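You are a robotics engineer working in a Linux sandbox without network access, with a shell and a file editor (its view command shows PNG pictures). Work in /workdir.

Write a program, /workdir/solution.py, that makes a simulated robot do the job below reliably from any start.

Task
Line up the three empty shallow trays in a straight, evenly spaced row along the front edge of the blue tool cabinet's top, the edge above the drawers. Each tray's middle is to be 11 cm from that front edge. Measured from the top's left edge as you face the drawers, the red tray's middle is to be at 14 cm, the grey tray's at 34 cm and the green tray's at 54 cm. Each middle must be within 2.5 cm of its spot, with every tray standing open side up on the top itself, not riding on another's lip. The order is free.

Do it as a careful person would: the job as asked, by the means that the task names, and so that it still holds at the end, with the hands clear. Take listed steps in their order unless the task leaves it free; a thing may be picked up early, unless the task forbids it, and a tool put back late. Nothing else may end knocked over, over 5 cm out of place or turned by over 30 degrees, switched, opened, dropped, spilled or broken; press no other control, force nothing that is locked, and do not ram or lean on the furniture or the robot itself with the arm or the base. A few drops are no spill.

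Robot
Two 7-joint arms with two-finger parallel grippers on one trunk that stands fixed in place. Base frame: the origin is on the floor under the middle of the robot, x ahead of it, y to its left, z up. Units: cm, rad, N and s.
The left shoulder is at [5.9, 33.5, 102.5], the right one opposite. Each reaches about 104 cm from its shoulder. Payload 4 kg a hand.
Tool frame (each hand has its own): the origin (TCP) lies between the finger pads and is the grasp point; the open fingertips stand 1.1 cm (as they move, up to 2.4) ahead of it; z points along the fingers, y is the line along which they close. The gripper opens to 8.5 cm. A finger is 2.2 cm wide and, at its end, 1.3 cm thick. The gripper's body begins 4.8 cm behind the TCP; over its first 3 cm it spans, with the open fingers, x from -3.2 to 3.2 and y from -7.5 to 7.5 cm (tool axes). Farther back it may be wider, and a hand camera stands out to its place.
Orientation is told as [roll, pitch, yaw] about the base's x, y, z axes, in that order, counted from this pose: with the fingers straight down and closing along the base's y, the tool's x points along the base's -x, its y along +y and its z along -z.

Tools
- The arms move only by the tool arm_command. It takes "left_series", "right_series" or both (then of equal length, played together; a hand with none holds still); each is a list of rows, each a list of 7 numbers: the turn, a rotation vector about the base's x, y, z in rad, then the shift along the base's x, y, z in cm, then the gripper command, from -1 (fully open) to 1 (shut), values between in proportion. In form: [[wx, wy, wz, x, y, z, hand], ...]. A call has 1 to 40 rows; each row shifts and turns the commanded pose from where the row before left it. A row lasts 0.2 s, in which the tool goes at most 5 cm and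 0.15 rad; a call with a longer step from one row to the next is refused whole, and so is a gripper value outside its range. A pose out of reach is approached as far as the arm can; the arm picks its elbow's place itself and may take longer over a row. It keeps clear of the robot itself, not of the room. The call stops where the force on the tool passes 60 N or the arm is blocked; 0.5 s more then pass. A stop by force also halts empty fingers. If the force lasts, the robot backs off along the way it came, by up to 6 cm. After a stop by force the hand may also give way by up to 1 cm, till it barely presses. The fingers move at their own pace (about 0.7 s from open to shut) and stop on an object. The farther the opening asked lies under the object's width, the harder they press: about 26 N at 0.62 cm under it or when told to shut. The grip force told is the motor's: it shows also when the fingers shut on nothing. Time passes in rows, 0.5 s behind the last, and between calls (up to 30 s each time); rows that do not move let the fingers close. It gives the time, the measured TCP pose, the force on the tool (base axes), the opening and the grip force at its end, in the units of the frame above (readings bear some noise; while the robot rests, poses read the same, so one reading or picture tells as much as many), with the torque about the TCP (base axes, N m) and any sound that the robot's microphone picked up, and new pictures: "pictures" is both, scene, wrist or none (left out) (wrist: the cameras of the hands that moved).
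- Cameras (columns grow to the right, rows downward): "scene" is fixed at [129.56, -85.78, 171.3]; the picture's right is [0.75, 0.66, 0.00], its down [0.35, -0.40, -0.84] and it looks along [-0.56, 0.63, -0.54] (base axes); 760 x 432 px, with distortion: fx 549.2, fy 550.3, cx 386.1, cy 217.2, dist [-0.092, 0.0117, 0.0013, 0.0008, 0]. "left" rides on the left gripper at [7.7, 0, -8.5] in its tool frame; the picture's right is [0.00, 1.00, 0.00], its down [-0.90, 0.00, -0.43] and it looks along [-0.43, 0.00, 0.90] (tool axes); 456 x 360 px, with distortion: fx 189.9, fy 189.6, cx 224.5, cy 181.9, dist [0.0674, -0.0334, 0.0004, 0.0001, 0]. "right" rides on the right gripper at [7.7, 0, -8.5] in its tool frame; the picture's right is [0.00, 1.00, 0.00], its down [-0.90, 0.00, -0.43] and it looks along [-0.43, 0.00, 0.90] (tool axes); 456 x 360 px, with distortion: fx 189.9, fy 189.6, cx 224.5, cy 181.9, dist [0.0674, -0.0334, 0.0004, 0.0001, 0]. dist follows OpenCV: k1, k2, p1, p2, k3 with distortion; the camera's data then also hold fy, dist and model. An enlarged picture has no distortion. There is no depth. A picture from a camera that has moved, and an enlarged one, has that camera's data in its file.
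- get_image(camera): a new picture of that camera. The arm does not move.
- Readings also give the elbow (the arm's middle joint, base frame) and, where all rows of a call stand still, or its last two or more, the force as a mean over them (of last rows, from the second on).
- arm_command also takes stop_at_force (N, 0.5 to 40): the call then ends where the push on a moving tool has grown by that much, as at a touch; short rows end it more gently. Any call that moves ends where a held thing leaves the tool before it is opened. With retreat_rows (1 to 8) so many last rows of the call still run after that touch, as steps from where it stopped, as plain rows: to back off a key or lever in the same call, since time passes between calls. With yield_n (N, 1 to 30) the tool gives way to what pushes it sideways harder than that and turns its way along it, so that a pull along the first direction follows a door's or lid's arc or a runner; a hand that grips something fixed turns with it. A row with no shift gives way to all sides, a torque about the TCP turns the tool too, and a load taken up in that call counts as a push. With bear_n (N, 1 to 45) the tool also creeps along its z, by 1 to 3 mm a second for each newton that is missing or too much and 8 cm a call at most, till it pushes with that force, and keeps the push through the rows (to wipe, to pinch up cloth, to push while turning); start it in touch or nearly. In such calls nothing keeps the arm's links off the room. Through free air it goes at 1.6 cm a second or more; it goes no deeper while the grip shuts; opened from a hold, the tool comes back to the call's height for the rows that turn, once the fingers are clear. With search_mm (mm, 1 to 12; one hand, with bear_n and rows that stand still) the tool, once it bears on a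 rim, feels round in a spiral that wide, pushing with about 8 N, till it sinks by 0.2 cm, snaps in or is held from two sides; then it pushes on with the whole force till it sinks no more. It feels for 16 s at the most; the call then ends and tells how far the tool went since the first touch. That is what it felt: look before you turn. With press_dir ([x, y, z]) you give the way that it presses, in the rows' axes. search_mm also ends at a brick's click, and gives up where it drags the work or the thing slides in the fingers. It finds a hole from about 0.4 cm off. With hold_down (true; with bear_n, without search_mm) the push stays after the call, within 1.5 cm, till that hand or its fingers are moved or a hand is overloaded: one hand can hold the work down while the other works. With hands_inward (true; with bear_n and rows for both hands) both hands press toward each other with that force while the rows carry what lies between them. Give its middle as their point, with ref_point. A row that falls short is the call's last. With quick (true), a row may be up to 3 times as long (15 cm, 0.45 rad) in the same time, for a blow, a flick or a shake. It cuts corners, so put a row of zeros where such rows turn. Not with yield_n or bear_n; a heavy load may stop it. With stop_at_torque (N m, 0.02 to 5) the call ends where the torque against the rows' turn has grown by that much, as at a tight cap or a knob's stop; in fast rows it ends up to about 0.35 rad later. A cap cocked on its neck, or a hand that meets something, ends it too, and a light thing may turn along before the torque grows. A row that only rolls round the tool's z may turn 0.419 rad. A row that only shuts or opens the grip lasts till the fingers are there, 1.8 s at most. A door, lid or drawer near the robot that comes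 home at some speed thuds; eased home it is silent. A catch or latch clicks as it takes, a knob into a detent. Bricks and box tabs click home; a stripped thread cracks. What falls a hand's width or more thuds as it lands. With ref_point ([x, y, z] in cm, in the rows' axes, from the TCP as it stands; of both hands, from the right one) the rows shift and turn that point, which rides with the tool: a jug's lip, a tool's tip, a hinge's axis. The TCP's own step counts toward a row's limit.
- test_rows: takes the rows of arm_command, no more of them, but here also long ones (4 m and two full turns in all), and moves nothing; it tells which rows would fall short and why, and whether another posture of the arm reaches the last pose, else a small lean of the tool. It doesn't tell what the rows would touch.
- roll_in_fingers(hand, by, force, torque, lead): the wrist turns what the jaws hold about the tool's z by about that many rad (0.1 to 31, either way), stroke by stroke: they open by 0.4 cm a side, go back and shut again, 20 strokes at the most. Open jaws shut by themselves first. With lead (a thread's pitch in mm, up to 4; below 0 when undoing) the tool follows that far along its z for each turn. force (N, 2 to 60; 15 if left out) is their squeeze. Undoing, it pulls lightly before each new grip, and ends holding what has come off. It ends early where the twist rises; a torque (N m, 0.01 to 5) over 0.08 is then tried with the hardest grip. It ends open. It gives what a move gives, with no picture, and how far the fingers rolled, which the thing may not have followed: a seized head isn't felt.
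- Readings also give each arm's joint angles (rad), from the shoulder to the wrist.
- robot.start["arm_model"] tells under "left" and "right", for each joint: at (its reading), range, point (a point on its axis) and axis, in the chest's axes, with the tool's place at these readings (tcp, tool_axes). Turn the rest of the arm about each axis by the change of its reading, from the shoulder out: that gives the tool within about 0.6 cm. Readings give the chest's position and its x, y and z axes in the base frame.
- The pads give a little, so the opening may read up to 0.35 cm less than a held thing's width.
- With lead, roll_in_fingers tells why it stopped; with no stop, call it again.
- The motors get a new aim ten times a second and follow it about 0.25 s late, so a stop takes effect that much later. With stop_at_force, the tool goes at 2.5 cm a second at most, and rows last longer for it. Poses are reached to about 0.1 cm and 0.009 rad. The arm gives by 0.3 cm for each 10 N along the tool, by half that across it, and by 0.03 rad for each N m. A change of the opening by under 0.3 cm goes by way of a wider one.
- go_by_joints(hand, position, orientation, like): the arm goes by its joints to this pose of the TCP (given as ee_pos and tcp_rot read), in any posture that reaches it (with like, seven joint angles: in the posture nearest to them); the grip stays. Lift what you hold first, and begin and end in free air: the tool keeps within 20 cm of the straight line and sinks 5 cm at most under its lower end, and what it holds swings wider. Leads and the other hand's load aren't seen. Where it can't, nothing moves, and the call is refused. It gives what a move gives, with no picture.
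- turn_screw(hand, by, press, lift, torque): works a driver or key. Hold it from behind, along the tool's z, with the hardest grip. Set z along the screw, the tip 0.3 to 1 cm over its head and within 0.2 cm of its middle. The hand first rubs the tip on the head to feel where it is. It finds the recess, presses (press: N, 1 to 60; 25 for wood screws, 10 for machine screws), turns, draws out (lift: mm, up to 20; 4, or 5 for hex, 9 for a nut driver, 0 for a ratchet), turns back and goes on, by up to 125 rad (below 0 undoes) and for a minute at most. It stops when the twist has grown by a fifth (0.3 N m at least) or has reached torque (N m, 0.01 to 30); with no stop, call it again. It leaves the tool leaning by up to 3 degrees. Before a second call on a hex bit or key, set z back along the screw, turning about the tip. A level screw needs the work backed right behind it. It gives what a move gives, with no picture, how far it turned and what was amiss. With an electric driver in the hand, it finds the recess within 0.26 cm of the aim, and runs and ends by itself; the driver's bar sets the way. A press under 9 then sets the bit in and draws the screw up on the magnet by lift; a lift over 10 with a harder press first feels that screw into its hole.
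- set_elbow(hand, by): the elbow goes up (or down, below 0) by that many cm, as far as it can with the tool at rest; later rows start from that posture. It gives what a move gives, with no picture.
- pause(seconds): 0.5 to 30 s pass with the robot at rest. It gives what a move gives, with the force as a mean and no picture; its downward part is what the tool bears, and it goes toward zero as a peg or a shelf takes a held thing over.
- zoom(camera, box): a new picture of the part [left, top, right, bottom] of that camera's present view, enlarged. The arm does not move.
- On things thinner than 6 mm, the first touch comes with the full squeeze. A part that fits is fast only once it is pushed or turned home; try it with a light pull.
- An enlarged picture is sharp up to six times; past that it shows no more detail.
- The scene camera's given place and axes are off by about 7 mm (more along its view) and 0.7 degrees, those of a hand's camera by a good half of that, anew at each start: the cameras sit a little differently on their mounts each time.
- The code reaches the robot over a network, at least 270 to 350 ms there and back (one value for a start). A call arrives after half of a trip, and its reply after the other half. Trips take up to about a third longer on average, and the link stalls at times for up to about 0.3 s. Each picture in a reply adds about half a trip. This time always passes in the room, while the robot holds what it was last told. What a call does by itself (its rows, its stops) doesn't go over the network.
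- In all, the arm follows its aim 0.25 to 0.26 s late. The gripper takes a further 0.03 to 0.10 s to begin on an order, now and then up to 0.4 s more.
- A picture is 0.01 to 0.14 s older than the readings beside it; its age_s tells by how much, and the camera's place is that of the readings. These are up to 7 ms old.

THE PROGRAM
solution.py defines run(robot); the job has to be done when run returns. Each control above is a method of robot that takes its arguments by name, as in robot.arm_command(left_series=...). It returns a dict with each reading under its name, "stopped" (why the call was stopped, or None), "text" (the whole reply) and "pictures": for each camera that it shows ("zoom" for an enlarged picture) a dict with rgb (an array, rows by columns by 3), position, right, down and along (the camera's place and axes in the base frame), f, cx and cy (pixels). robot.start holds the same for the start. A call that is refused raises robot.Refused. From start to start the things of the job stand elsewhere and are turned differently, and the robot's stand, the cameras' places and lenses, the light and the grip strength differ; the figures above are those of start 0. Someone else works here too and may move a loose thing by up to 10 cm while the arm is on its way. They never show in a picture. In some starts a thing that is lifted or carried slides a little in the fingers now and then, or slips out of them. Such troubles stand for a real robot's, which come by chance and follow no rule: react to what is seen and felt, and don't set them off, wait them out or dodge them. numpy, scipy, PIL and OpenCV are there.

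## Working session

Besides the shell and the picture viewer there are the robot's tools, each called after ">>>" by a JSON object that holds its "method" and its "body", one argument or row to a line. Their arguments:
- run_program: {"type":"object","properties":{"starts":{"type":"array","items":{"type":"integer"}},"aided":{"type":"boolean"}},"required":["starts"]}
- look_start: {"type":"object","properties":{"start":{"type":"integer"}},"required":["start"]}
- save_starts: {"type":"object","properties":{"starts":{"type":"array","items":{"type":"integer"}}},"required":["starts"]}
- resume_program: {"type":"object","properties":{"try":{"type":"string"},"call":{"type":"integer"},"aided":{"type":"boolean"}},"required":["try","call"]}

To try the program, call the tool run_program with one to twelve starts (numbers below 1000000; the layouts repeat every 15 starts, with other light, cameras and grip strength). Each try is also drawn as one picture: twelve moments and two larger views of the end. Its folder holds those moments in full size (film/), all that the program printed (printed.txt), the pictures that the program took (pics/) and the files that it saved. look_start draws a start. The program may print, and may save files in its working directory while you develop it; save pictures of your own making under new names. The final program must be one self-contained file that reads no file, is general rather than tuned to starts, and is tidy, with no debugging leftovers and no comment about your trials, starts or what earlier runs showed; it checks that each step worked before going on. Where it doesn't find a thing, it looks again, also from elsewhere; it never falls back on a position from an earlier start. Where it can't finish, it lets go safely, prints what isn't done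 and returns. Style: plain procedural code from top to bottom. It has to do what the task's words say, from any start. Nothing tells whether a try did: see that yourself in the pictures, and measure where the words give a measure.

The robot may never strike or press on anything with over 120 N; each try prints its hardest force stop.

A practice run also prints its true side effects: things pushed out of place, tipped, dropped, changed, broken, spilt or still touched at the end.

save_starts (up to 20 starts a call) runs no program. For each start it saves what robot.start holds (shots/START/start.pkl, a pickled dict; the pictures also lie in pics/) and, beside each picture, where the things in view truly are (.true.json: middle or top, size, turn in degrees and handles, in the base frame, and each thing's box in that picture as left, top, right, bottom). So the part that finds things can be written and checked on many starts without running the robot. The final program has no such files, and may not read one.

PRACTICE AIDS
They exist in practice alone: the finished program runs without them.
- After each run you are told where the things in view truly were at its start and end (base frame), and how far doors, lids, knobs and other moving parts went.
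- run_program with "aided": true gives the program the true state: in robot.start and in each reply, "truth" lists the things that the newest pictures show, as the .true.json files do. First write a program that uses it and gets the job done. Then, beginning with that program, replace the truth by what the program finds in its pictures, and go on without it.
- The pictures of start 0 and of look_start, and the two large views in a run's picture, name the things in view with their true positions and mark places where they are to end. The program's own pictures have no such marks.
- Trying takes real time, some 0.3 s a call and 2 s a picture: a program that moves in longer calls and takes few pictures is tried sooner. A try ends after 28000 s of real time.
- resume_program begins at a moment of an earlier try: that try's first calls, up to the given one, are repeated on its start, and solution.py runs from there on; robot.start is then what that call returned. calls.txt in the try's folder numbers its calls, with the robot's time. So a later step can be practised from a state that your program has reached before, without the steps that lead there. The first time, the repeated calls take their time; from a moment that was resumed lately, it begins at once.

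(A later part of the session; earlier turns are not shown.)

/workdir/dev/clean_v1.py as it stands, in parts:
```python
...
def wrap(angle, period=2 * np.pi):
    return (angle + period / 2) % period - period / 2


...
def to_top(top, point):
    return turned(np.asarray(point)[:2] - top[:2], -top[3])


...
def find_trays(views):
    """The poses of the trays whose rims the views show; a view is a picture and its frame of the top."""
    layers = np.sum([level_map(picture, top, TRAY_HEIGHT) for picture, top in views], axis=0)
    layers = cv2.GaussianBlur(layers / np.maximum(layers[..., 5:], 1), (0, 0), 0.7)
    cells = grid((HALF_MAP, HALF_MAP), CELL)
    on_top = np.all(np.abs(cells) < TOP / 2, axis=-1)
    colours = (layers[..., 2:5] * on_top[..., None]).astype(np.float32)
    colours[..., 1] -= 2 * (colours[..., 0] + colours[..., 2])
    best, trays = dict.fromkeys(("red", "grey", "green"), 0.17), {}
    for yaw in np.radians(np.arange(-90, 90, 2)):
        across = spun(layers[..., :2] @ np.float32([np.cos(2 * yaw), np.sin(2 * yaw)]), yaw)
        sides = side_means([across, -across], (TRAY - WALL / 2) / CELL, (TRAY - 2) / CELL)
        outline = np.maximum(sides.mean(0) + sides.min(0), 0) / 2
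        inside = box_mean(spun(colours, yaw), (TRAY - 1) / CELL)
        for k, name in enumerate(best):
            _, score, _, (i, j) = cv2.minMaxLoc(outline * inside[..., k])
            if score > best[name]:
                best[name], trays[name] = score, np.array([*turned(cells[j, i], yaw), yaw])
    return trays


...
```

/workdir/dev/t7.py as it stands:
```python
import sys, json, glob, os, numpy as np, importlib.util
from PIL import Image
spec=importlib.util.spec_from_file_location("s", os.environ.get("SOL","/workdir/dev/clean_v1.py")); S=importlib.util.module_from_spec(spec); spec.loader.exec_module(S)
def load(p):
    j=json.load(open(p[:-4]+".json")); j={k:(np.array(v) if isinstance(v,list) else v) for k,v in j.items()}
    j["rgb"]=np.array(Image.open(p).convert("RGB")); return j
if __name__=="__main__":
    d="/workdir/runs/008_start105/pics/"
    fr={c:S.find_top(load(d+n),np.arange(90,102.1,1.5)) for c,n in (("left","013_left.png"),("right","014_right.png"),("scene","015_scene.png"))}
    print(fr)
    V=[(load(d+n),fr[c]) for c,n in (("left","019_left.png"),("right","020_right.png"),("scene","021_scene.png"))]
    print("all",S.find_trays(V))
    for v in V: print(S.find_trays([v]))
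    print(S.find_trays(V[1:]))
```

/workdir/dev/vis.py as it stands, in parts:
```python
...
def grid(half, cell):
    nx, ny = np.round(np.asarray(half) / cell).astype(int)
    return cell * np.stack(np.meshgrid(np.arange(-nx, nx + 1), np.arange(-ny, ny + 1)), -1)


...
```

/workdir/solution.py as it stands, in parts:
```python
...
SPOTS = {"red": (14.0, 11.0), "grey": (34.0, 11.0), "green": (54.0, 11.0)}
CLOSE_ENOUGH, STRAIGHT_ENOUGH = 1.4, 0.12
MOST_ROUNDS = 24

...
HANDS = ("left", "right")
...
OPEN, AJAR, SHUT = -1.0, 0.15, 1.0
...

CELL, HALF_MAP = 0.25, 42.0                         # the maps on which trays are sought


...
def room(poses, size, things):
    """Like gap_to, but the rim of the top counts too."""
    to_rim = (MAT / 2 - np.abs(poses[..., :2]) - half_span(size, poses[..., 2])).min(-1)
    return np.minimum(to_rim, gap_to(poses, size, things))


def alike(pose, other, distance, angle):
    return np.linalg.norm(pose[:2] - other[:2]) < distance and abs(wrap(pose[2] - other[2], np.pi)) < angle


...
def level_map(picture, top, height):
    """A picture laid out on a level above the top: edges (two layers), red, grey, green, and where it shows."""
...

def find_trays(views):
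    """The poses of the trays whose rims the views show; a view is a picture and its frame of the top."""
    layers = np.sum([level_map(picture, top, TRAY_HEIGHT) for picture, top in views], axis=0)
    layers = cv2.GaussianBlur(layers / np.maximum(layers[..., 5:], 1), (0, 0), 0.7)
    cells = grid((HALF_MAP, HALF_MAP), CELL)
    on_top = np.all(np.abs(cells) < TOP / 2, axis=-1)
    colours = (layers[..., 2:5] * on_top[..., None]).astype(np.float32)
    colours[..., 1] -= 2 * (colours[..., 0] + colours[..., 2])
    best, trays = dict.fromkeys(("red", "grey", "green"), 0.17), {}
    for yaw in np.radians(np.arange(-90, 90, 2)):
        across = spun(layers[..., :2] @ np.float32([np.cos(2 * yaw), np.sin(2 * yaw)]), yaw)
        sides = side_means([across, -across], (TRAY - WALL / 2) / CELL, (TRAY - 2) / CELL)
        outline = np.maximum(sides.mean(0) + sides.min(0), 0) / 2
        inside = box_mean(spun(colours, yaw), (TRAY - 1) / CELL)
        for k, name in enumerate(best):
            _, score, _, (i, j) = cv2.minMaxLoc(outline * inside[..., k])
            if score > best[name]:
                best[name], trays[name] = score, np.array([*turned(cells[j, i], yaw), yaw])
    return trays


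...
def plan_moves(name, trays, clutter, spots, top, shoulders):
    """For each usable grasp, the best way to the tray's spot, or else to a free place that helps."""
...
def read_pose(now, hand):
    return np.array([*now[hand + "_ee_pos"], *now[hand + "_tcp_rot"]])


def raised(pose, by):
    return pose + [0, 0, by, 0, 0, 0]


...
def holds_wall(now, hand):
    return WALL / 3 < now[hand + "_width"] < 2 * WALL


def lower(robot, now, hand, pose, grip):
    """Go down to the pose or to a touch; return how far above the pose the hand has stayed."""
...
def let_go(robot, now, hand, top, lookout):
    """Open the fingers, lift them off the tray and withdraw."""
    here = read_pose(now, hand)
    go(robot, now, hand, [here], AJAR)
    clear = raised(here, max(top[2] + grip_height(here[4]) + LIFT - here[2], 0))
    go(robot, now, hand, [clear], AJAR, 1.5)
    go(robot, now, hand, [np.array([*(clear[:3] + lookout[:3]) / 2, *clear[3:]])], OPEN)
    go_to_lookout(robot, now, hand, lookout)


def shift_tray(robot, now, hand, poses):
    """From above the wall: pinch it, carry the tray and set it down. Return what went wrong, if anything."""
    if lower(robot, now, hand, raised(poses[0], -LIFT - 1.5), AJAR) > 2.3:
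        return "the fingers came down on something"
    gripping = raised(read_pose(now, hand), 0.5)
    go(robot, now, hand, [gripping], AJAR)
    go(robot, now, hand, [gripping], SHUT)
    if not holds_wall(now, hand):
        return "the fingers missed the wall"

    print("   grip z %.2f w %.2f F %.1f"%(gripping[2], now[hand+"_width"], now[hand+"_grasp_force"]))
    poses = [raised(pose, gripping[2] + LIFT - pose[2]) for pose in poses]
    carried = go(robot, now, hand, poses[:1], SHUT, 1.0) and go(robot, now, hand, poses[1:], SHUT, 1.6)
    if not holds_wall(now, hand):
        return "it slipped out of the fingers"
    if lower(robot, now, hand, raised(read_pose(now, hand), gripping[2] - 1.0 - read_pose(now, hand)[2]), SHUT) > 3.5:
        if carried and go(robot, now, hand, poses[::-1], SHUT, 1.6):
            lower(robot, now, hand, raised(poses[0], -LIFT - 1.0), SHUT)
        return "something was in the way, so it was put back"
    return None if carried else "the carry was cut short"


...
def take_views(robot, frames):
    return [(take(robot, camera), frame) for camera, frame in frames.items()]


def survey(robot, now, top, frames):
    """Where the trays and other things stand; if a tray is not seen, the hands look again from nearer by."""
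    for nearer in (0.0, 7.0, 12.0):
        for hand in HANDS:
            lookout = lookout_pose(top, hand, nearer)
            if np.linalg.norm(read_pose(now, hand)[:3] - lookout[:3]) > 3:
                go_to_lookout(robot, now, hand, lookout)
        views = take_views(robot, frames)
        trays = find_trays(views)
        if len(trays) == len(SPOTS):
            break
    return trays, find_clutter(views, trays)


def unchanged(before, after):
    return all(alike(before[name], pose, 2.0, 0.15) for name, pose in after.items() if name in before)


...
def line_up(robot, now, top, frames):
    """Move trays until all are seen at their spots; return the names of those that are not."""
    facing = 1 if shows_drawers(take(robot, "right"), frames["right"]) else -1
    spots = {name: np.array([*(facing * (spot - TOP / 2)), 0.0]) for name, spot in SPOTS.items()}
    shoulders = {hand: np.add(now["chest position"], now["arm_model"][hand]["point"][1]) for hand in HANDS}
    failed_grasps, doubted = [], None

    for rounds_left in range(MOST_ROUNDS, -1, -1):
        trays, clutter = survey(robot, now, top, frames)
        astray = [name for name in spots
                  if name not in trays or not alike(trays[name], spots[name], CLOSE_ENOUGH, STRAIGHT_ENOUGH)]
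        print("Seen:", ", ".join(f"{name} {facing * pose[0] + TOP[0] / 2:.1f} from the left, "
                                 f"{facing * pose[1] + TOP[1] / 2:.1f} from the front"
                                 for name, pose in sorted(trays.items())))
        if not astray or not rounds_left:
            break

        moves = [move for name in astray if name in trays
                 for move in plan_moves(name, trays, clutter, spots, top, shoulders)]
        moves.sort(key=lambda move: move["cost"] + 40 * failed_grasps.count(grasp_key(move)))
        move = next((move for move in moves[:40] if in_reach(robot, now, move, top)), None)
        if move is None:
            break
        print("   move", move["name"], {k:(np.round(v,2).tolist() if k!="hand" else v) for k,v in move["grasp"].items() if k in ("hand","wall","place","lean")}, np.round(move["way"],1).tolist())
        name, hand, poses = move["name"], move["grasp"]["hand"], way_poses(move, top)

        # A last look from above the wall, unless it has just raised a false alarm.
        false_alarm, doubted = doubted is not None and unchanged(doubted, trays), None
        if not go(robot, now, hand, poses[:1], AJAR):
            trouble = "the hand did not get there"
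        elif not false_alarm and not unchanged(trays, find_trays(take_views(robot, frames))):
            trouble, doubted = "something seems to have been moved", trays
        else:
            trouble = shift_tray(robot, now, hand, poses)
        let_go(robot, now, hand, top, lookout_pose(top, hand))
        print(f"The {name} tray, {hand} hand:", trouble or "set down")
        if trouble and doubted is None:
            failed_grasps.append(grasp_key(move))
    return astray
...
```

```bash
cd /workdir && sed 's/"green"), 0.17), {}/"green"), 0.0), {}/; s/^    return trays$/    return {n:(trays[n],best[n]) for n in trays}/' dev/clean_v1.py > /tmp/s0.py && cat > dev/t9.py <<'EOF'
import sys, glob, os, pickle; sys.path.insert(0,'/workdir/dev')
from t7 import *
np.set_printoptions(precision=1,suppress=True,linewidth=200)
for d,t,fr,ref,h in pickle.load(open('/tmp/hover.pkl','rb')):
    V=[(load(p),fr[c]) for p,c in zip(t,('left','right','scene'))]
    tip=S.to_top(V[h][1],V[h][0]['position']+13*V[h][0]['along'])
    name=min(ref,key=lambda n:np.linalg.norm(ref[n][:2]-tip))
    cut=[(dict(p,rgb=p['rgb'][:205]) if k<2 else p,f) for k,(p,f) in enumerate(V)]
    line=f"{d[9:]:9s} {t[0][-12:-9]} {name:5s} "
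    for vs in (V,cut):
        r=S.find_trays(vs)
        line+=" | "+" ".join((f"{np.linalg.norm(r[n][0][:2]-ref[n][:2]):4.1f}/{abs(S.wrap(r[n][0][2]-ref[n][2],np.pi)):.2f}({r[n][1]:.2f})" if n in r else "  --")+("*" if n==name else " ") for n in sorted(ref))
    print(line,flush=True)
EOF
SOL=/tmp/s0.py python3 dev/t9.py
```

```text
start0    016 red    |  0.2/0.00(0.36)   0.4/0.07(0.32)   0.0/0.00(0.28)* |  0.2/0.00(0.36)   0.3/0.03(0.32)   0.0/0.00(0.35)*
start0    039 grey   |  0.2/0.03(0.16)   0.2/0.00(0.27)*  0.2/0.00(0.66)  |  0.2/0.03(0.16)   0.0/0.00(0.33)*  0.2/0.00(0.66) 
start0    062 green  |  0.0/0.00(0.22)*  0.2/0.00(0.44)   0.2/0.00(0.54)  |  0.2/0.00(0.24)*  0.2/0.00(0.43)   0.2/0.00(0.60) 
start0    082 green  |  0.4/0.03(0.28)*  0.5/0.00(0.26)   0.3/0.03(0.51)  |  0.4/0.03(0.20)*  0.5/0.00(0.26)   0.0/0.00(0.52) 
start0    102 green  |  0.1/0.03(0.48)*  0.2/0.00(0.40)   0.0/0.00(0.60)  |  0.3/0.03(0.54)*  0.2/0.00(0.40)   0.2/0.00(0.65) 
start0    121 green  |  0.3/0.03(0.31)*  0.8/0.03(0.23)   0.5/0.00(0.33)  |  0.4/0.00(0.31)*  0.8/0.03(0.23)   0.5/0.00(0.33) 
start10   016 red    |  0.4/0.00(0.20)   0.2/0.03(0.32)   0.6/0.00(0.30)* |  0.4/0.00(0.20)   0.2/0.03(0.31)   0.0/0.00(0.32)*
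start10   039 grey   |  0.2/0.00(0.20)   0.5/0.00(0.17)*  0.2/0.00(0.71)  |  0.2/0.00(0.20)   0.0/0.00(0.16)*  0.2/0.00(0.71) 
start10   062 green  |  0.5/0.00(0.19)*  0.0/0.00(0.31)   0.2/0.00(0.38)  |  0.5/0.00(0.20)*  0.0/0.00(0.31)   0.2/0.00(0.38) 
start5    016 red    |  0.2/0.00(0.14)   0.2/0.00(0.29)   0.5/0.00(0.31)* |  0.2/0.00(0.14)   0.2/0.00(0.27)   0.2/0.03(0.31)*
start5    039 grey   |  0.5/0.03(0.26)   0.4/0.03(0.15)*  0.2/0.00(0.57)  |  0.5/0.03(0.26)   0.5/0.00(0.17)*  0.2/0.00(0.57) 
start5    062 green  |  0.4/0.03(0.29)*  0.2/0.00(0.25)   0.2/0.00(0.32)  |  0.1/0.03(0.23)*  0.2/0.00(0.25)   0.2/0.00(0.32) 
start5    083 green  |  0.2/0.03(0.28)*  0.2/0.00(0.50)   0.4/0.00(0.53)  |  0.3/0.03(0.31)*  0.2/0.00(0.51)   0.4/0.00(0.57) 
start105  019 red    |  0.2/0.00(0.42)   0.3/0.03(0.28)   8.7/0.10(0.15)* |  0.2/0.00(0.42)   0.3/0.03(0.30)   9.7/0.10(0.19)*
start105  036 red    |  0.0/0.00(0.51)   0.2/0.00(0.37)   0.3/0.03(0.41)* |  0.0/0.00(0.51)   0.2/0.00(0.37)   0.3/0.03(0.32)*
start105  057 red    |  0.0/0.00(0.51)   0.2/0.00(0.37)   0.0/0.00(0.35)* |  0.0/0.00(0.51)   0.2/0.00(0.37)   0.4/0.00(0.28)*
start105  078 red    |  0.9/0.00(0.12)   0.2/0.03(0.40)   0.4/0.00(0.31)* |  0.8/0.00(0.11)   0.2/0.03(0.40)   0.2/0.00(0.42)*
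start105  100 grey   |  0.6/0.00(0.18)   0.4/0.00(0.21)*  0.2/0.00(0.63)  |  0.6/0.00(0.18)   0.2/0.07(0.23)*  0.2/0.00(0.63) 
start105  121 green  |  0.5/0.00(0.25)*  0.2/0.00(0.35)   0.4/0.00(0.50)  |  0.5/0.00(0.18)*  0.2/0.00(0.35)   0.4/0.00(0.50) 
start106  016 red    |  0.2/0.00(0.16)   0.0/0.00(0.45)   0.3/0.07(0.25)* |  0.2/0.00(0.16)   0.2/0.00(0.44)   0.4/0.07(0.30)*
start106  038 grey   |  0.2/0.00(0.49)   0.1/0.03(0.22)*  0.8/0.03(0.46)  |  0.2/0.00(0.49)   0.0/0.00(0.27)*  0.8/0.03(0.46) 
start106  061 green  |  0.4/0.00(0.30)*  0.3/0.03(0.61)   0.3/0.00(0.64)  |  0.2/0.00(0.31)*  0.3/0.03(0.62)   0.0/0.00(0.64) 
start110  016 red    |  0.2/0.03(0.09)   0.0/0.00(0.28)   0.7/0.03(0.28)* |  0.2/0.03(0.09)   0.2/0.00(0.28)   0.6/0.00(0.31)*
start110  037 red    |  0.3/0.03(0.31)   0.2/0.00(0.38)   0.2/0.00(0.48)* |  0.3/0.03(0.32)   0.2/0.00(0.38)   0.0/0.00(0.56)*
start110  060 red    |  0.7/0.03(0.49)   0.2/0.00(0.41)   0.2/0.00(0.33)* |  0.7/0.03(0.49)   0.2/0.00(0.41)   0.0/0.00(0.28)*
start110  082 grey   |  0.3/0.03(0.28)   1.5/0.17(0.14)*  0.0/0.00(0.59)  |  0.3/0.03(0.28)   1.5/0.17(0.16)*  0.0/0.00(0.59) 
start110  105 grey   |  0.3/0.03(0.13)   0.8/0.00(0.18)*  0.2/0.00(0.14)  |  0.4/0.07(0.14)   0.0/0.00(0.22)*  0.2/0.00(0.14) 
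start110  122 grey   |  0.5/0.00(0.54)   0.1/0.07(0.33)*  0.4/0.00(0.37)  |  0.5/0.00(0.54)   0.1/0.07(0.27)*  0.7/0.03(0.40) 
start110  142 green  |  0.3/0.03(0.26)*  0.6/0.03(0.28)   0.2/0.00(0.52)  |  0.3/0.03(0.20)*  0.6/0.03(0.28)   0.2/0.00(0.52) 
start110  160 green  |  0.8/0.00(0.27)*  0.1/0.03(0.42)   0.0/0.00(0.58)  |  0.5/0.03(0.28)*  0.2/0.00(0.46)   0.0/0.00(0.58) 
start110  178 green  |  0.2/0.07(0.32)*  0.2/0.03(0.44)   0.8/0.03(0.22)  |  0.2/0.07(0.27)*  0.2/0.03(0.44)   0.8/0.03(0.22) 
start110  197 green  |  1.0/0.00(0.27)*  0.3/0.03(0.41)   0.2/0.00(0.57)  |  1.0/0.00(0.22)*  0.3/0.03(0.41)   0.2/0.00(0.57) 
start112  016 red    |  0.9/0.03(0.13)   0.2/0.00(0.31)   0.2/0.00(0.23)* |  0.9/0.03(0.13)   0.5/0.00(0.31)   0.2/0.00(0.27)*
start112  039 grey   |  0.2/0.00(0.17)   0.4/0.00(0.18)*  0.2/0.00(0.48)  |  0.2/0.00(0.17)   0.4/0.03(0.22)*  0.2/0.00(0.48) 
start112  062 green  |  0.7/0.07(0.30)*  0.5/0.00(0.53)   0.2/0.00(0.57)  |  0.7/0.07(0.29)*  0.5/0.00(0.53)   0.2/0.00(0.60) 
```

```bash
cd /workdir && ls shots/3 shots/3/pics; python3 -c "
import json;print(json.dumps(json.load(open('shots/3/pics/000_scene.true.json')))[:900])"; cut -c1-200 runs/008_start110/printed.txt | sed -n 20,32p
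```

```text
shots/3:
pics
start.pkl

shots/3/pics:
000_left.json
000_left.png
000_left.true.json
000_right.json
000_right.png
000_right.true.json
000_scene.json
000_scene.png
000_scene.true.json
{"time_s": 0.0, "things": [{"name": "reject tray", "centre": [64.3, -3.5, 97.6], "size": [15.0, 11.0, 3.2], "yaw": -45.0, "tilt": 0, "foot_top_z": [96.0, 99.2], "box": [388, 196, 445, 256]}, {"name": "tool cabinet top", "top": [71.0, 0.3, 96.0], "size": [65.6, 43.6], "yaw": -45.0}, {"name": "blanks tray", "centre": [78.6, 8.1, 97.6], "size": [15.0, 11.0, 3.2], "yaw": -45.0, "tilt": 0, "foot_top_z": [96.0, 99.2], "box": [467, 197, 533, 257]}, {"name": "finished parts tray", "centre": [64.1, 17.6, 97.6], "size": [15.0, 11.0, 3.2], "yaw": -45.0, "tilt": 0, "foot_top_z": [96.0, 99.2], "box": [439, 152, 496, 203]}]}
   stop 145.2 stopped in row 3 (left hand): the force on the tool changed by as much as was asked; the commanded pose now lies on the row's line, as far along as the tool got w 0.0 z 101.61 F [0.6, 0.
The grey tray, left hand: set down
Seen: green 18.1 from the left, 27.2 from the front, grey 33.8 from the left, 13.0 from the front, red 13.5 from the left, 11.5 from the front
   move grey {'hand': 'left', 'wall': 3, 'place': [0.0, -5.35], 'lean': 0.5} [[-0.2, -10.0, 0.0], [0.0, -12.0, 0.0], [0.0, -12.0, 0.0], [0.0, -12.0, 0.0]]
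   grip z 99.41 w 0.34 F 20.0
   stop 174.1 stopped in row 4 (left hand): the held thing left the tool; the commanded pose is now the measured one w 0.0 z 103.42 F [-0.4, -0.2, 0.3]
The grey tray, left hand: it slipped out of the fingers
Seen: green 18.1 from the left, 27.2 from the front, grey 33.8 from the left, 13.0 from the front, red 13.5 from the left, 11.5 from the front
   move grey {'hand': 'right', 'wall': 2, 'place': [-7.35, 0.0], 'lean': 0.3} [[-0.2, -10.0, 0.0], [-0.2, -10.0, 0.0], [-0.2, -10.0, 0.0], [0.0, -12.0, 0.0]]
   grip z 99.39 w 0.31 F 20.8
   stop 204.6 stopped in row 13 (right hand): the force on the tool changed by as much as was asked; the commanded pose now lies on the row's line, as far along as the tool got w 0.31 z 99.35 F [0.4, 
The grey tray, right hand: set down
Seen: green 18.1 from the left, 27.2 from the front, grey 33.4 from the left, 11.2 from the front, red 13.5 from the left, 11.5 from the front
```

```bash
cd /workdir && cat > dev/t10.py <<'EOF'
import sys, json, glob, time; sys.path.insert(0,'/workdir/dev')
from t7 import *
np.set_printoptions(precision=1,suppress=True,linewidth=200)
sh={'left':np.array([5.9,33.5,102.5]),'right':np.array([5.9,-33.5,102.5])}
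spots={n:np.array([*(s-S.TOP/2),0]) for n,s in S.SPOTS.items()}
NM={'reject tray':'red','blanks tray':'grey','finished parts tray':'green'}
def layout(k):
    th={}
    for f in glob.glob(f'/workdir/shots/{k}/pics/*.true.json'):
        for t in json.load(open(f))['things']: th[t['name']]=t
    top=np.array([*th['tool cabinet top']['top'],-np.pi/4])
    return top,{NM[n]:np.array([*S.to_top(top,t['centre']),0]) for n,t in th.items() if n in NM}
if __name__=="__main__":
  rng=np.random.default_rng(int(sys.argv[1]))
  cl=[(np.array([21,15.,0]),np.array([12,2.]))]
  for it in range(int(sys.argv[2])):
    k=it%15; top,b=layout(k)
    if len(b)<3: print('layout',k,'incomplete'); continue
    n=rng.choice(list(b))
    for _ in range(200):
        a=rng.uniform(0,2*np.pi); p=b[n]+[*(rng.uniform(7,10)*np.array([np.cos(a),np.sin(a)])),rng.choice([0,1])*rng.uniform(-.6,.6)]
        if S.room(p,S.TRAY,[(q,S.TRAY) for m,q in b.items() if m!=n]+cl)>0.1: b[n]=p;break
    b0={m:q.copy() for m,q in b.items()}; costs=[]
    for r in range(10):
        a=[n for n in b if not S.alike(b[n],spots[n],1.4,.12)]
        if not a: break
        ms=[m for n in a for m in S.plan_moves(n,b,cl,spots,top,sh)]
        if not ms: break
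        m=min(ms,key=lambda m:m['cost']); costs.append(round(m['cost'])); b[m['name']]=m['way'][-1]
    if a or len(costs)>3 or max(costs)>200: print(k,top[:2],'FAIL' if a else 'ok',a,costs,b0,flush=True)
  print('end')
EOF
(OMP_NUM_THREADS=1 timeout 550 python3 dev/t10.py 1 75 > /tmp/a.txt &  OMP_NUM_THREADS=1 timeout 550 python3 dev/t10.py 2 75 > /tmp/b.txt; wait); cat /tmp/a.txt /tmp/b.txt | sed 's/array//g'
```

```text
7 [67.5  3.8] ok [] [229, 26, 30, 73] {'red': ([-1.6, -9.8,  0. ]), 'grey': ([0.5, 7.3, 0. ]), 'green': ([-19.1,  -4.5,   0.2])}
14 [71.   0.3] ok [] [218, 36, 30, 72] {'red': ([ 1.2, -9.3,  0. ]), 'grey': ([3.4, 3.5, 0. ]), 'green': ([-19.3,  -3.1,  -0.1])}
0 [67.5  3.8] ok [] [217, 30, 29, 69] {'red': ([ 1.5, -8.7,  0. ]), 'grey': ([5.3, 5.3, 0. ]), 'green': ([-20.1,  -3.8,   0. ])}
9 [67.5  3.8] ok [] [215, 31, 32, 69] {'red': ([ 0.9, -7.4,  0. ]), 'grey': ([3.3, 8.3, 0. ]), 'green': ([-18.7,  -1. ,   0.3])}
10 [74.5 -3.3] ok [] [237, 39, 45, 77] {'red': ([-1.9, -3.5,  0. ]), 'grey': ([5.4, 9.3, 0. ]), 'green': ([-18.8,  -0.9,  -0.3])}
11 [67.5  3.8] ok [] [235, 28, 32, 73] {'red': ([-2.1, -7.4,  0. ]), 'grey': ([4.8, 7.5, 0. ]), 'green': ([-17.1,   0.9,  -0.2])}
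8 [71.   0.3] ok [] [238, 28, 29, 72] {'red': ([ -0.6, -10.1,   0. ]), 'grey': ([1.2, 5.3, 0. ]), 'green': ([-21.7,  -4.6,  -0.5])}
4 [71.   0.3] ok [] [225, 29, 31, 75] {'red': ([-2.1, -7.4,  0. ]), 'grey': ([0.4, 7.1, 0. ]), 'green': ([-23.3,  -2.8,   0. ])}
end
2 [67.5  3.8] ok [] [177, 221, 28, 32, 63] {'red': ([  1.1, -10.7,   0. ]), 'grey': ([3.7, 8.3, 0. ]), 'green': ([-15.1,  -2.8,   0.5])}
4 [71.   0.3] ok [] [229, 29, 31, 75] {'red': ([-2.1, -7.4,  0. ]), 'grey': ([0.4, 7.1, 0. ]), 'green': ([-23.4,  -3.4,   0.1])}
6 [71.   0.3] ok [] [183, 227, 27, 32, 75] {'red': ([-2.1, -8.6,  0. ]), 'grey': ([ 0.2, 10.7,  0. ]), 'green': ([-18.9,   0. ,  -0.4])}
9 [67.5  3.8] ok [] [233, 31, 32, 69] {'red': ([ 0.9, -7.4,  0. ]), 'grey': ([3.3, 8.3, 0. ]), 'green': ([-14.5,  -0.1,   0.6])}
10 [74.5 -3.3] ok [] [220, 39, 45, 77] {'red': ([-1.9, -3.5,  0. ]), 'grey': ([5.4, 9.3, 0. ]), 'green': ([-22.3,  -1.2,   0. ])}
1 [71.   0.3] ok [] [233, 38, 32, 72] {'red': ([-0.3, -7.6,  0. ]), 'grey': ([5.7, 4.9, 0. ]), 'green': ([-25.1,  -1.6,   0. ])}
3 [71.   0.3] ok [] [236, 29, 37, 75] {'red': ([-2.1, -7.4,  0. ]), 'grey': ([-0.1, 10.9,  0. ]), 'green': ([-22. ,   2.3,  -0.6])}
9 [67.5  3.8] ok [] [213, 31, 32, 69] {'red': ([ 0.9, -7.4,  0. ]), 'grey': ([3.3, 8.3, 0. ]), 'green': ([-17.6,  -0. ,   0. ])}
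5 [74.5  3.8] ok [] [227, 39, 40, 75] {'red': ([ 2.3, -4.7,  0. ]), 'grey': ([4. , 9.6, 0. ]), 'green': ([-13.9,  -4. ,   0. ])}
12 [74.5 -3.3] ok [] [217, 41, 39, 74] {'red': ([ 0.7, -4.8,  0. ]), 'grey': ([4. , 9.6, 0. ]), 'green': ([-19.3,  -4.3,   0. ])}
0 [67.5  3.8] ok [] [220, 30, 29, 69] {'red': ([ 1.5, -8.7,  0. ]), 'grey': ([5.3, 5.3, 0. ]), 'green': ([-15.2,  -0.1,   0. ])}
7 [67.5  3.8] ok [] [225, 26, 30, 73] {'red': ([-1.6, -9.8,  0. ]), 'grey': ([0.5, 7.3, 0. ]), 'green': ([-18.3,  -1.1,   0. ])}
end
```

```bash
cd /workdir && cat > dev/t11.py <<'EOF'
import sys; sys.path.insert(0,'/workdir/dev')
from t10 import *
rng=np.random.default_rng(int(sys.argv[1]))
cl=[(np.array([21,15.,0]),np.array([12,2.]))]; nf=0
for it in range(int(sys.argv[2])):
    k=it%15; top,b=layout(k)
    for n in list(b):
      for _ in range(200):
        a=rng.uniform(0,2*np.pi); p=b[n]+[*(rng.uniform(3,12)*np.array([np.cos(a),np.sin(a)])),rng.choice([0,.3,1])*rng.uniform(-1.5,1.5)]
        if S.room(p,S.TRAY,[(q,S.TRAY) for m,q in b.items() if m!=n]+cl)>0.1: b[n]=p;break
    b0={m:q.copy() for m,q in b.items()}; costs=[]
    for r in range(12):
        a=[n for n in b if not S.alike(b[n],spots[n],1.4,.12)]
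        if not a: break
        ms=[m for n in a for m in S.plan_moves(n,b,cl,spots,top,sh)]
        if not ms: break
        m=min(ms,key=lambda m:m['cost']); costs.append(round(m['cost'])); b[m['name']]=m['way'][-1]
    if a or len(costs)>5 or max(costs)>300: print(k,top[:2],'FAIL' if a else 'ok',a,costs,b0,flush=True)
print('end')
EOF
(OMP_NUM_THREADS=1 timeout 570 python3 dev/t11.py 1 60 > /tmp/a.txt &  OMP_NUM_THREADS=1 timeout 570 python3 dev/t11.py 2 60 > /tmp/b.txt; wait); cat /tmp/a.txt /tmp/b.txt | sed 's/array//g'
```

```text
7 [67.5  3.8] ok [] [174, 252, 74, 197, 547, 36] {'red': ([  7.9, -11. ,   1. ]), 'grey': ([-4.1,  7.4,  1. ]), 'green': ([-22.2,  -7.4,  -1. ])}
8 [71.   0.3] ok [] [174, 249, 32, 202, 542, 38] {'red': ([ 7.5, -7.3,  0.4]), 'grey': ([-0.7,  9.8,  0. ]), 'green': ([-25. ,   2.2,   1.4])}
end
end
```

```bash
cd /workdir && cat > dev/t12.py <<'EOF'
import sys,pickle; sys.path.insert(0,'/workdir/dev')
from t7 import *
import cv2
np.set_printoptions(precision=1,suppress=True,linewidth=200)
sets=[(s[0],s[2]) for s in pickle.load(open('/tmp/sets.pkl','rb')) if s[1]=='left+right+scene']
seen=set()
for d,t,fr,ref,h in pickle.load(open('/tmp/hover.pkl','rb')):
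    if d in seen: continue
    seen.add(d); P=sorted(glob.glob(d+'/pics/*.png'))[-3:]
    sets.append((d,[(load(p),fr[c]) for p,c in zip(P,('left','right','scene'))]))
def clutter(views,trays,level,area):
    cells = S.grid((S.HALF_MAP, S.HALF_MAP), S.CELL); CELL=S.CELL
    maps = [S.level_map(picture, top, 0.8) for picture, top in views]
    so = np.min([cv2.dilate(layers[..., 2:5].max(-1), np.ones((3, 3))) for layers in maps], axis=0) > level
    poses = np.concatenate([cells, np.zeros_like(cells[..., :1])], -1)
    so &= S.room(poses, (0, 0), [(pose, S.TRAY) for pose in trays.values()]) > 2.0
    outlines = cv2.findContours(so.astype(np.uint8), cv2.RETR_EXTERNAL, cv2.CHAIN_APPROX_SIMPLE)[0]
    boxes = [cv2.minAreaRect(o) for o in outlines if cv2.contourArea(o) * CELL ** 2 > area]
    return [(np.round(np.array(m)*CELL-S.HALF_MAP).astype(int).tolist(), int(round(max(s)*CELL))) for m,s,a in boxes]
for f,V in sets:
    tr=S.find_trays(V)
    print(f[5:17],*[clutter(V,tr,l,a) for l,a in ((.95,2),(.95,1),(.8,1.0))],sep=' | ')
EOF
python3 dev/t12.py
```

```text
005_start0/l | [([18, 15], 6)] | [([18, 15], 6)] | [([21, 15], 10)]
005_start1/l | [([24, 15], 4), ([19, 15], 5)] | [([24, 15], 4), ([19, 15], 5)] | [([24, 15], 4), ([19, 15], 5), ([12, -11], 2), ([22, -12], 4), ([27, -4], 15)]
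005_start10/ | [([24, 15], 4), ([19, 15], 4)] | [([24, 15], 4), ([19, 15], 4)] | [([21, 15], 9)]
005_start12/ | [([24, 15], 3), ([19, 15], 6)] | [([24, 15], 3), ([19, 15], 6)] | [([24, 15], 4), ([19, 15], 6)]
005_start13/ | [([18, 15], 3)] | [([18, 15], 3)] | [([24, 15], 4), ([18, 15], 4), ([29, 1], 4), ([27, -4], 5), ([28, -8], 3), ([29, -12], 2), ([24, -12], 4)]
005_start14/ | [] | [] | [([19, 15], 5)]
005_start2/l | [] | [] | [([20, 15], 4)]
005_start3/l | [([19, 15], 6)] | [([19, 15], 6)] | [([21, 15], 10)]
005_start4/l | [([19, 15], 6)] | [([19, 15], 6)] | [([21, 15], 10)]
005_start6/l | [([19, 15], 5)] | [([24, 15], 3), ([19, 15], 5)] | [([21, 15], 10)]
005_start7/l | [([24, 15], 4), ([19, 15], 4)] | [([24, 15], 4), ([19, 15], 4)] | [([24, 15], 4), ([19, 15], 5), ([22, 5], 4)]
005_start8/l | [([19, 15], 6)] | [([19, 15], 6)] | [([24, 15], 4), ([19, 15], 6)]
007_start0 | [([19, 15], 5)] | [([24, 15], 4), ([19, 15], 5)] | [([21, 15], 10)]
007_start10 | [([24, 15], 4), ([19, 15], 5)] | [([24, 15], 4), ([19, 15], 5)] | [([21, 15], 10)]
007_start5 | [([24, 15], 3), ([19, 15], 6)] | [([24, 15], 3), ([19, 15], 6)] | [([21, 15], 10)]
008_start105 | [([18, 15], 5)] | [([18, 15], 5), ([30, -12], 3), ([30, -17], 2)] | [([21, 15], 10), ([30, -12], 4), ([30, -16], 4)]
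008_start106 | [([24, 15], 4), ([19, 15], 6), ([30, -17], 3)] | [([24, 15], 4), ([19, 15], 6), ([30, -17], 3)] | [([21, 15], 10), ([30, -18], 4)]
008_start110 | [([19, 15], 5)] | [([24, 15], 3), ([19, 15], 5)] | [([21, 15], 10)]
008_start112 | [([24, 15], 3), ([19, 15], 6)] | [([24, 15], 3), ([19, 15], 6)] | [([24, 15], 4), ([19, 15], 6)]
```

```bash
cd /workdir && sed -i 's/((.95,2),(.95,1),(.8,1.0))/((.9,1.5),(.85,2.0))/' dev/t12.py && python3 dev/t12.py
```

```text
005_start0/l | [([18, 15], 6)] | [([18, 15], 6)]
005_start1/l | [([24, 15], 4), ([19, 15], 5)] | [([24, 15], 4), ([19, 15], 5), ([27, -1], 5), ([23, -7], 3), ([28, -8], 4)]
005_start10/ | [([24, 15], 4), ([19, 15], 4)] | [([24, 15], 4), ([19, 15], 5)]
005_start12/ | [([24, 15], 4), ([19, 15], 6)] | [([24, 15], 4), ([19, 15], 6)]
005_start13/ | [([24, 15], 4), ([18, 15], 4), ([29, 1], 3), ([28, -4], 2)] | [([24, 15], 4), ([18, 15], 4), ([29, 1], 3), ([27, -4], 3), ([25, -12], 2)]
005_start14/ | [] | []
005_start2/l | [] | []
005_start3/l | [([19, 15], 6)] | [([24, 15], 4), ([19, 15], 6)]
005_start4/l | [([24, 15], 4), ([19, 15], 6)] | [([21, 15], 10)]
005_start6/l | [([24, 15], 4), ([19, 15], 5)] | [([24, 15], 4), ([19, 15], 6)]
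005_start7/l | [([24, 15], 4), ([19, 14], 5)] | [([24, 15], 4), ([19, 14], 5)]
005_start8/l | [([19, 15], 6)] | [([19, 15], 6)]
007_start0 | [([24, 15], 4), ([19, 15], 5)] | [([21, 15], 10)]
007_start10 | [([24, 15], 4), ([19, 15], 5)] | [([24, 15], 4), ([19, 15], 5)]
007_start5 | [([24, 15], 3), ([19, 15], 6)] | [([24, 15], 4), ([19, 15], 6)]
008_start105 | [([24, 15], 4), ([19, 15], 6), ([30, -12], 3), ([30, -17], 3)] | [([24, 15], 4), ([19, 15], 6), ([30, -12], 4), ([30, -17], 4)]
008_start106 | [([24, 15], 4), ([19, 15], 6), ([30, -17], 3)] | [([21, 15], 10), ([30, -17], 3)]
008_start110 | [([24, 15], 3), ([19, 15], 5)] | [([24, 15], 3), ([18, 15], 6)]
008_start112 | [([24, 15], 3), ([19, 15], 6)] | [([24, 15], 3), ([19, 15], 6)]
```

```bash
cd /workdir && sed -i 's/((.9,1.5),(.85,2.0))/((.99,2.0),)/; s/so = np.min(/so = np.median(/' dev/t12.py && python3 dev/t12.py
```

```text
005_start0/l | [([20, 15], 7)]
005_start1/l | [([21, 15], 10), ([17, 6], 8), ([10, -6], 6)]
005_start10/ | [([21, 15], 10)]
005_start12/ | [([24, 15], 2), ([19, 15], 6)]
005_start13/ | [([21, 15], 10)]
005_start14/ | [([19, 15], 6)]
005_start2/l | [([19, 15], 6)]
005_start3/l | [([24, 15], 3), ([19, 15], 6)]
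005_start4/l | [([24, 15], 3), ([19, 15], 6)]
005_start6/l | [([21, 15], 10)]
005_start7/l | [([21, 15], 10)]
005_start8/l | [([19, 15], 6), ([-22, 13], 14), ([-2, -2], 14)]
007_start0 | [([19, 15], 6), ([-10, -12], 11)]
007_start10 | [([21, 15], 10)]
007_start5 | [([21, 15], 10), ([-10, -12], 11)]
008_start105 | [([24, 15], 4), ([19, 15], 5)]
008_start106 | [([21, 15], 10), ([30, -18], 4)]
008_start110 | [([24, 15], 3), ([19, 15], 6)]
008_start112 | [([24, 15], 4), ([19, 15], 6), ([-10, -10], 6)]
```

```bash
cd /workdir && sed -i 's/((.99,2.0),)/((.95,2.0),(.9,1.5))/; s/so = np.median(/so = np.min(/; s/for picture, top in views\]/for picture, top in views[:2]]/' dev/t12.py && python3 dev/t12.py
```

```text
005_start0/l | [([19, 15], 6)] | [([18, 15], 6)]
005_start1/l | [([24, 15], 4), ([19, 15], 5), ([17, 5], 11), ([10, -6], 7)] | [([24, 15], 4), ([19, 15], 5), ([17, 5], 11), ([10, -7], 10)]
005_start10/ | [([24, 15], 4), ([19, 15], 4)] | [([24, 15], 4), ([19, 15], 4)]
005_start12/ | [([24, 15], 3), ([19, 15], 6)] | [([25, 15], 4), ([19, 15], 6), ([15, 10], 12)]
005_start13/ | [([18, 15], 4), ([7, -10], 11)] | [([24, 15], 4), ([18, 15], 4), ([29, 1], 3), ([28, -4], 3), ([24, -12], 2), ([7, -9], 12)]
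005_start14/ | [] | []
005_start2/l | [] | []
005_start3/l | [([19, 15], 6)] | [([19, 15], 6)]
005_start4/l | [([19, 15], 6)] | [([24, 15], 4), ([19, 15], 6)]
005_start6/l | [([24, 15], 3), ([19, 15], 5)] | [([24, 15], 4), ([19, 15], 5)]
005_start7/l | [([24, 15], 4), ([19, 15], 5)] | [([24, 15], 4), ([19, 15], 5)]
005_start8/l | [([19, 15], 6)] | [([19, 15], 6)]
007_start0 | [([24, 15], 4), ([19, 15], 5)] | [([24, 15], 4), ([19, 15], 5)]
007_start10 | [([24, 15], 4), ([19, 15], 5)] | [([24, 15], 4), ([19, 15], 5), ([23, 5], 2), ([30, -8], 2), ([30, -11], 2)]
007_start5 | [([24, 15], 4), ([19, 15], 6)] | [([24, 15], 4), ([19, 15], 6)]
008_start105 | [([18, 15], 5), ([30, -12], 3)] | [([24, 15], 4), ([19, 15], 6), ([30, -8], 4), ([30, -12], 4), ([30, -17], 3)]
008_start106 | [([24, 15], 4), ([19, 15], 6), ([30, -17], 3)] | [([24, 15], 4), ([19, 15], 6), ([30, -17], 3)]
008_start110 | [([24, 15], 4), ([19, 15], 5)] | [([24, 15], 4), ([19, 15], 5)]
008_start112 | [([24, 15], 4), ([19, 15], 6)] | [([24, 15], 4), ([19, 15], 6)]
```

```bash
cd /workdir && cp dev/clean_v1.py dev/clean_v2.py && python3 - <<'EOF'
p='/workdir/dev/clean_v2.py'
s=open(p).read()
def rep(a,b):
    global s
    assert s.count(a)==1,(s.count(a),a)
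    s=s.replace(a,b)
rep('MOST_ROUNDS = 24','MOST_ROUNDS = 30')
rep('''CELL, HALF_MAP = 0.25, 42.0                         # the maps on which trays are sought
''','''# The search for trays.
CELL, HALF_MAP = 0.25, 42.0
CLEAR_MATCH, FAINT_MATCH = 0.17, 0.08               # least scores: in open view, and dim or partly hidden
''')
rep('def find_trays(views):','def find_trays(views, least_score):')
rep('dict.fromkeys(("red", "grey", "green"), 0.17)','dict.fromkeys(("red", "grey", "green"), least_score)')
rep('''    if lower(robot, now, hand, raised(read_pose(now, hand), gripping[2] - 1.0 - read_pose(now, hand)[2]), SHUT) > 3.5:
        if carried''','''    here = read_pose(now, hand)
    stayed_above = lower(robot, now, hand, raised(here, gripping[2] - 1.0 - here[2]), SHUT)
    if not holds_wall(now, hand):
        return "it slipped out on the way down"
    if stayed_above > 3.5:
        if carried''')
rep('''    for nearer in (0.0, 7.0, 12.0):
        for hand in HANDS:
            lookout''','''    for nearer, least_score in ((0.0, CLEAR_MATCH), (7.0, CLEAR_MATCH), (12.0, CLEAR_MATCH), (3.5, FAINT_MATCH)):
        for hand in HANDS:
            lookout''')
rep('trays = find_trays(views)','trays = find_trays(views, least_score)')
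rep('''def unchanged(before, after):
    return all(alike(before[name], pose, 2.0, 0.15) for name, pose in after.items() if name in before)
''','''def unchanged(before, after, name):
    """Whether the named tray, and each other tray that shows, still stands where it stood."""
    shown = before.keys() & after.keys()
    return name in shown and all(alike(before[other], after[other], 2.0, 0.2) for other in shown)
''')
rep('''        if move is None:
            break
''','''        if move is None:
            fruitless_looks += 1
            if fruitless_looks == 3:
                break
            continue
''')
rep('failed_grasps, doubted = [], None','failed_grasps, doubted, fruitless_looks = [], None, 0')
rep('40 * failed_grasps','20 * failed_grasps')
rep('unchanged(doubted, trays), None','unchanged(doubted, trays, name), None')
rep('not unchanged(trays, find_trays(take_views(robot, frames))):','not unchanged(trays, find_trays(take_views(robot, frames), FAINT_MATCH), name):')
open(p,'w').write(s)
EOF
cp dev/clean_v2.py solution.py; awk 'length>120' solution.py; python3 -m pyflakes solution.py 2>&1 | head
```

```text
    print("Not done: not at its spot: " + ", ".join(astray) if astray else "Done: the three trays stand at their spots.")
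python3.13: No module named pyflakes
```

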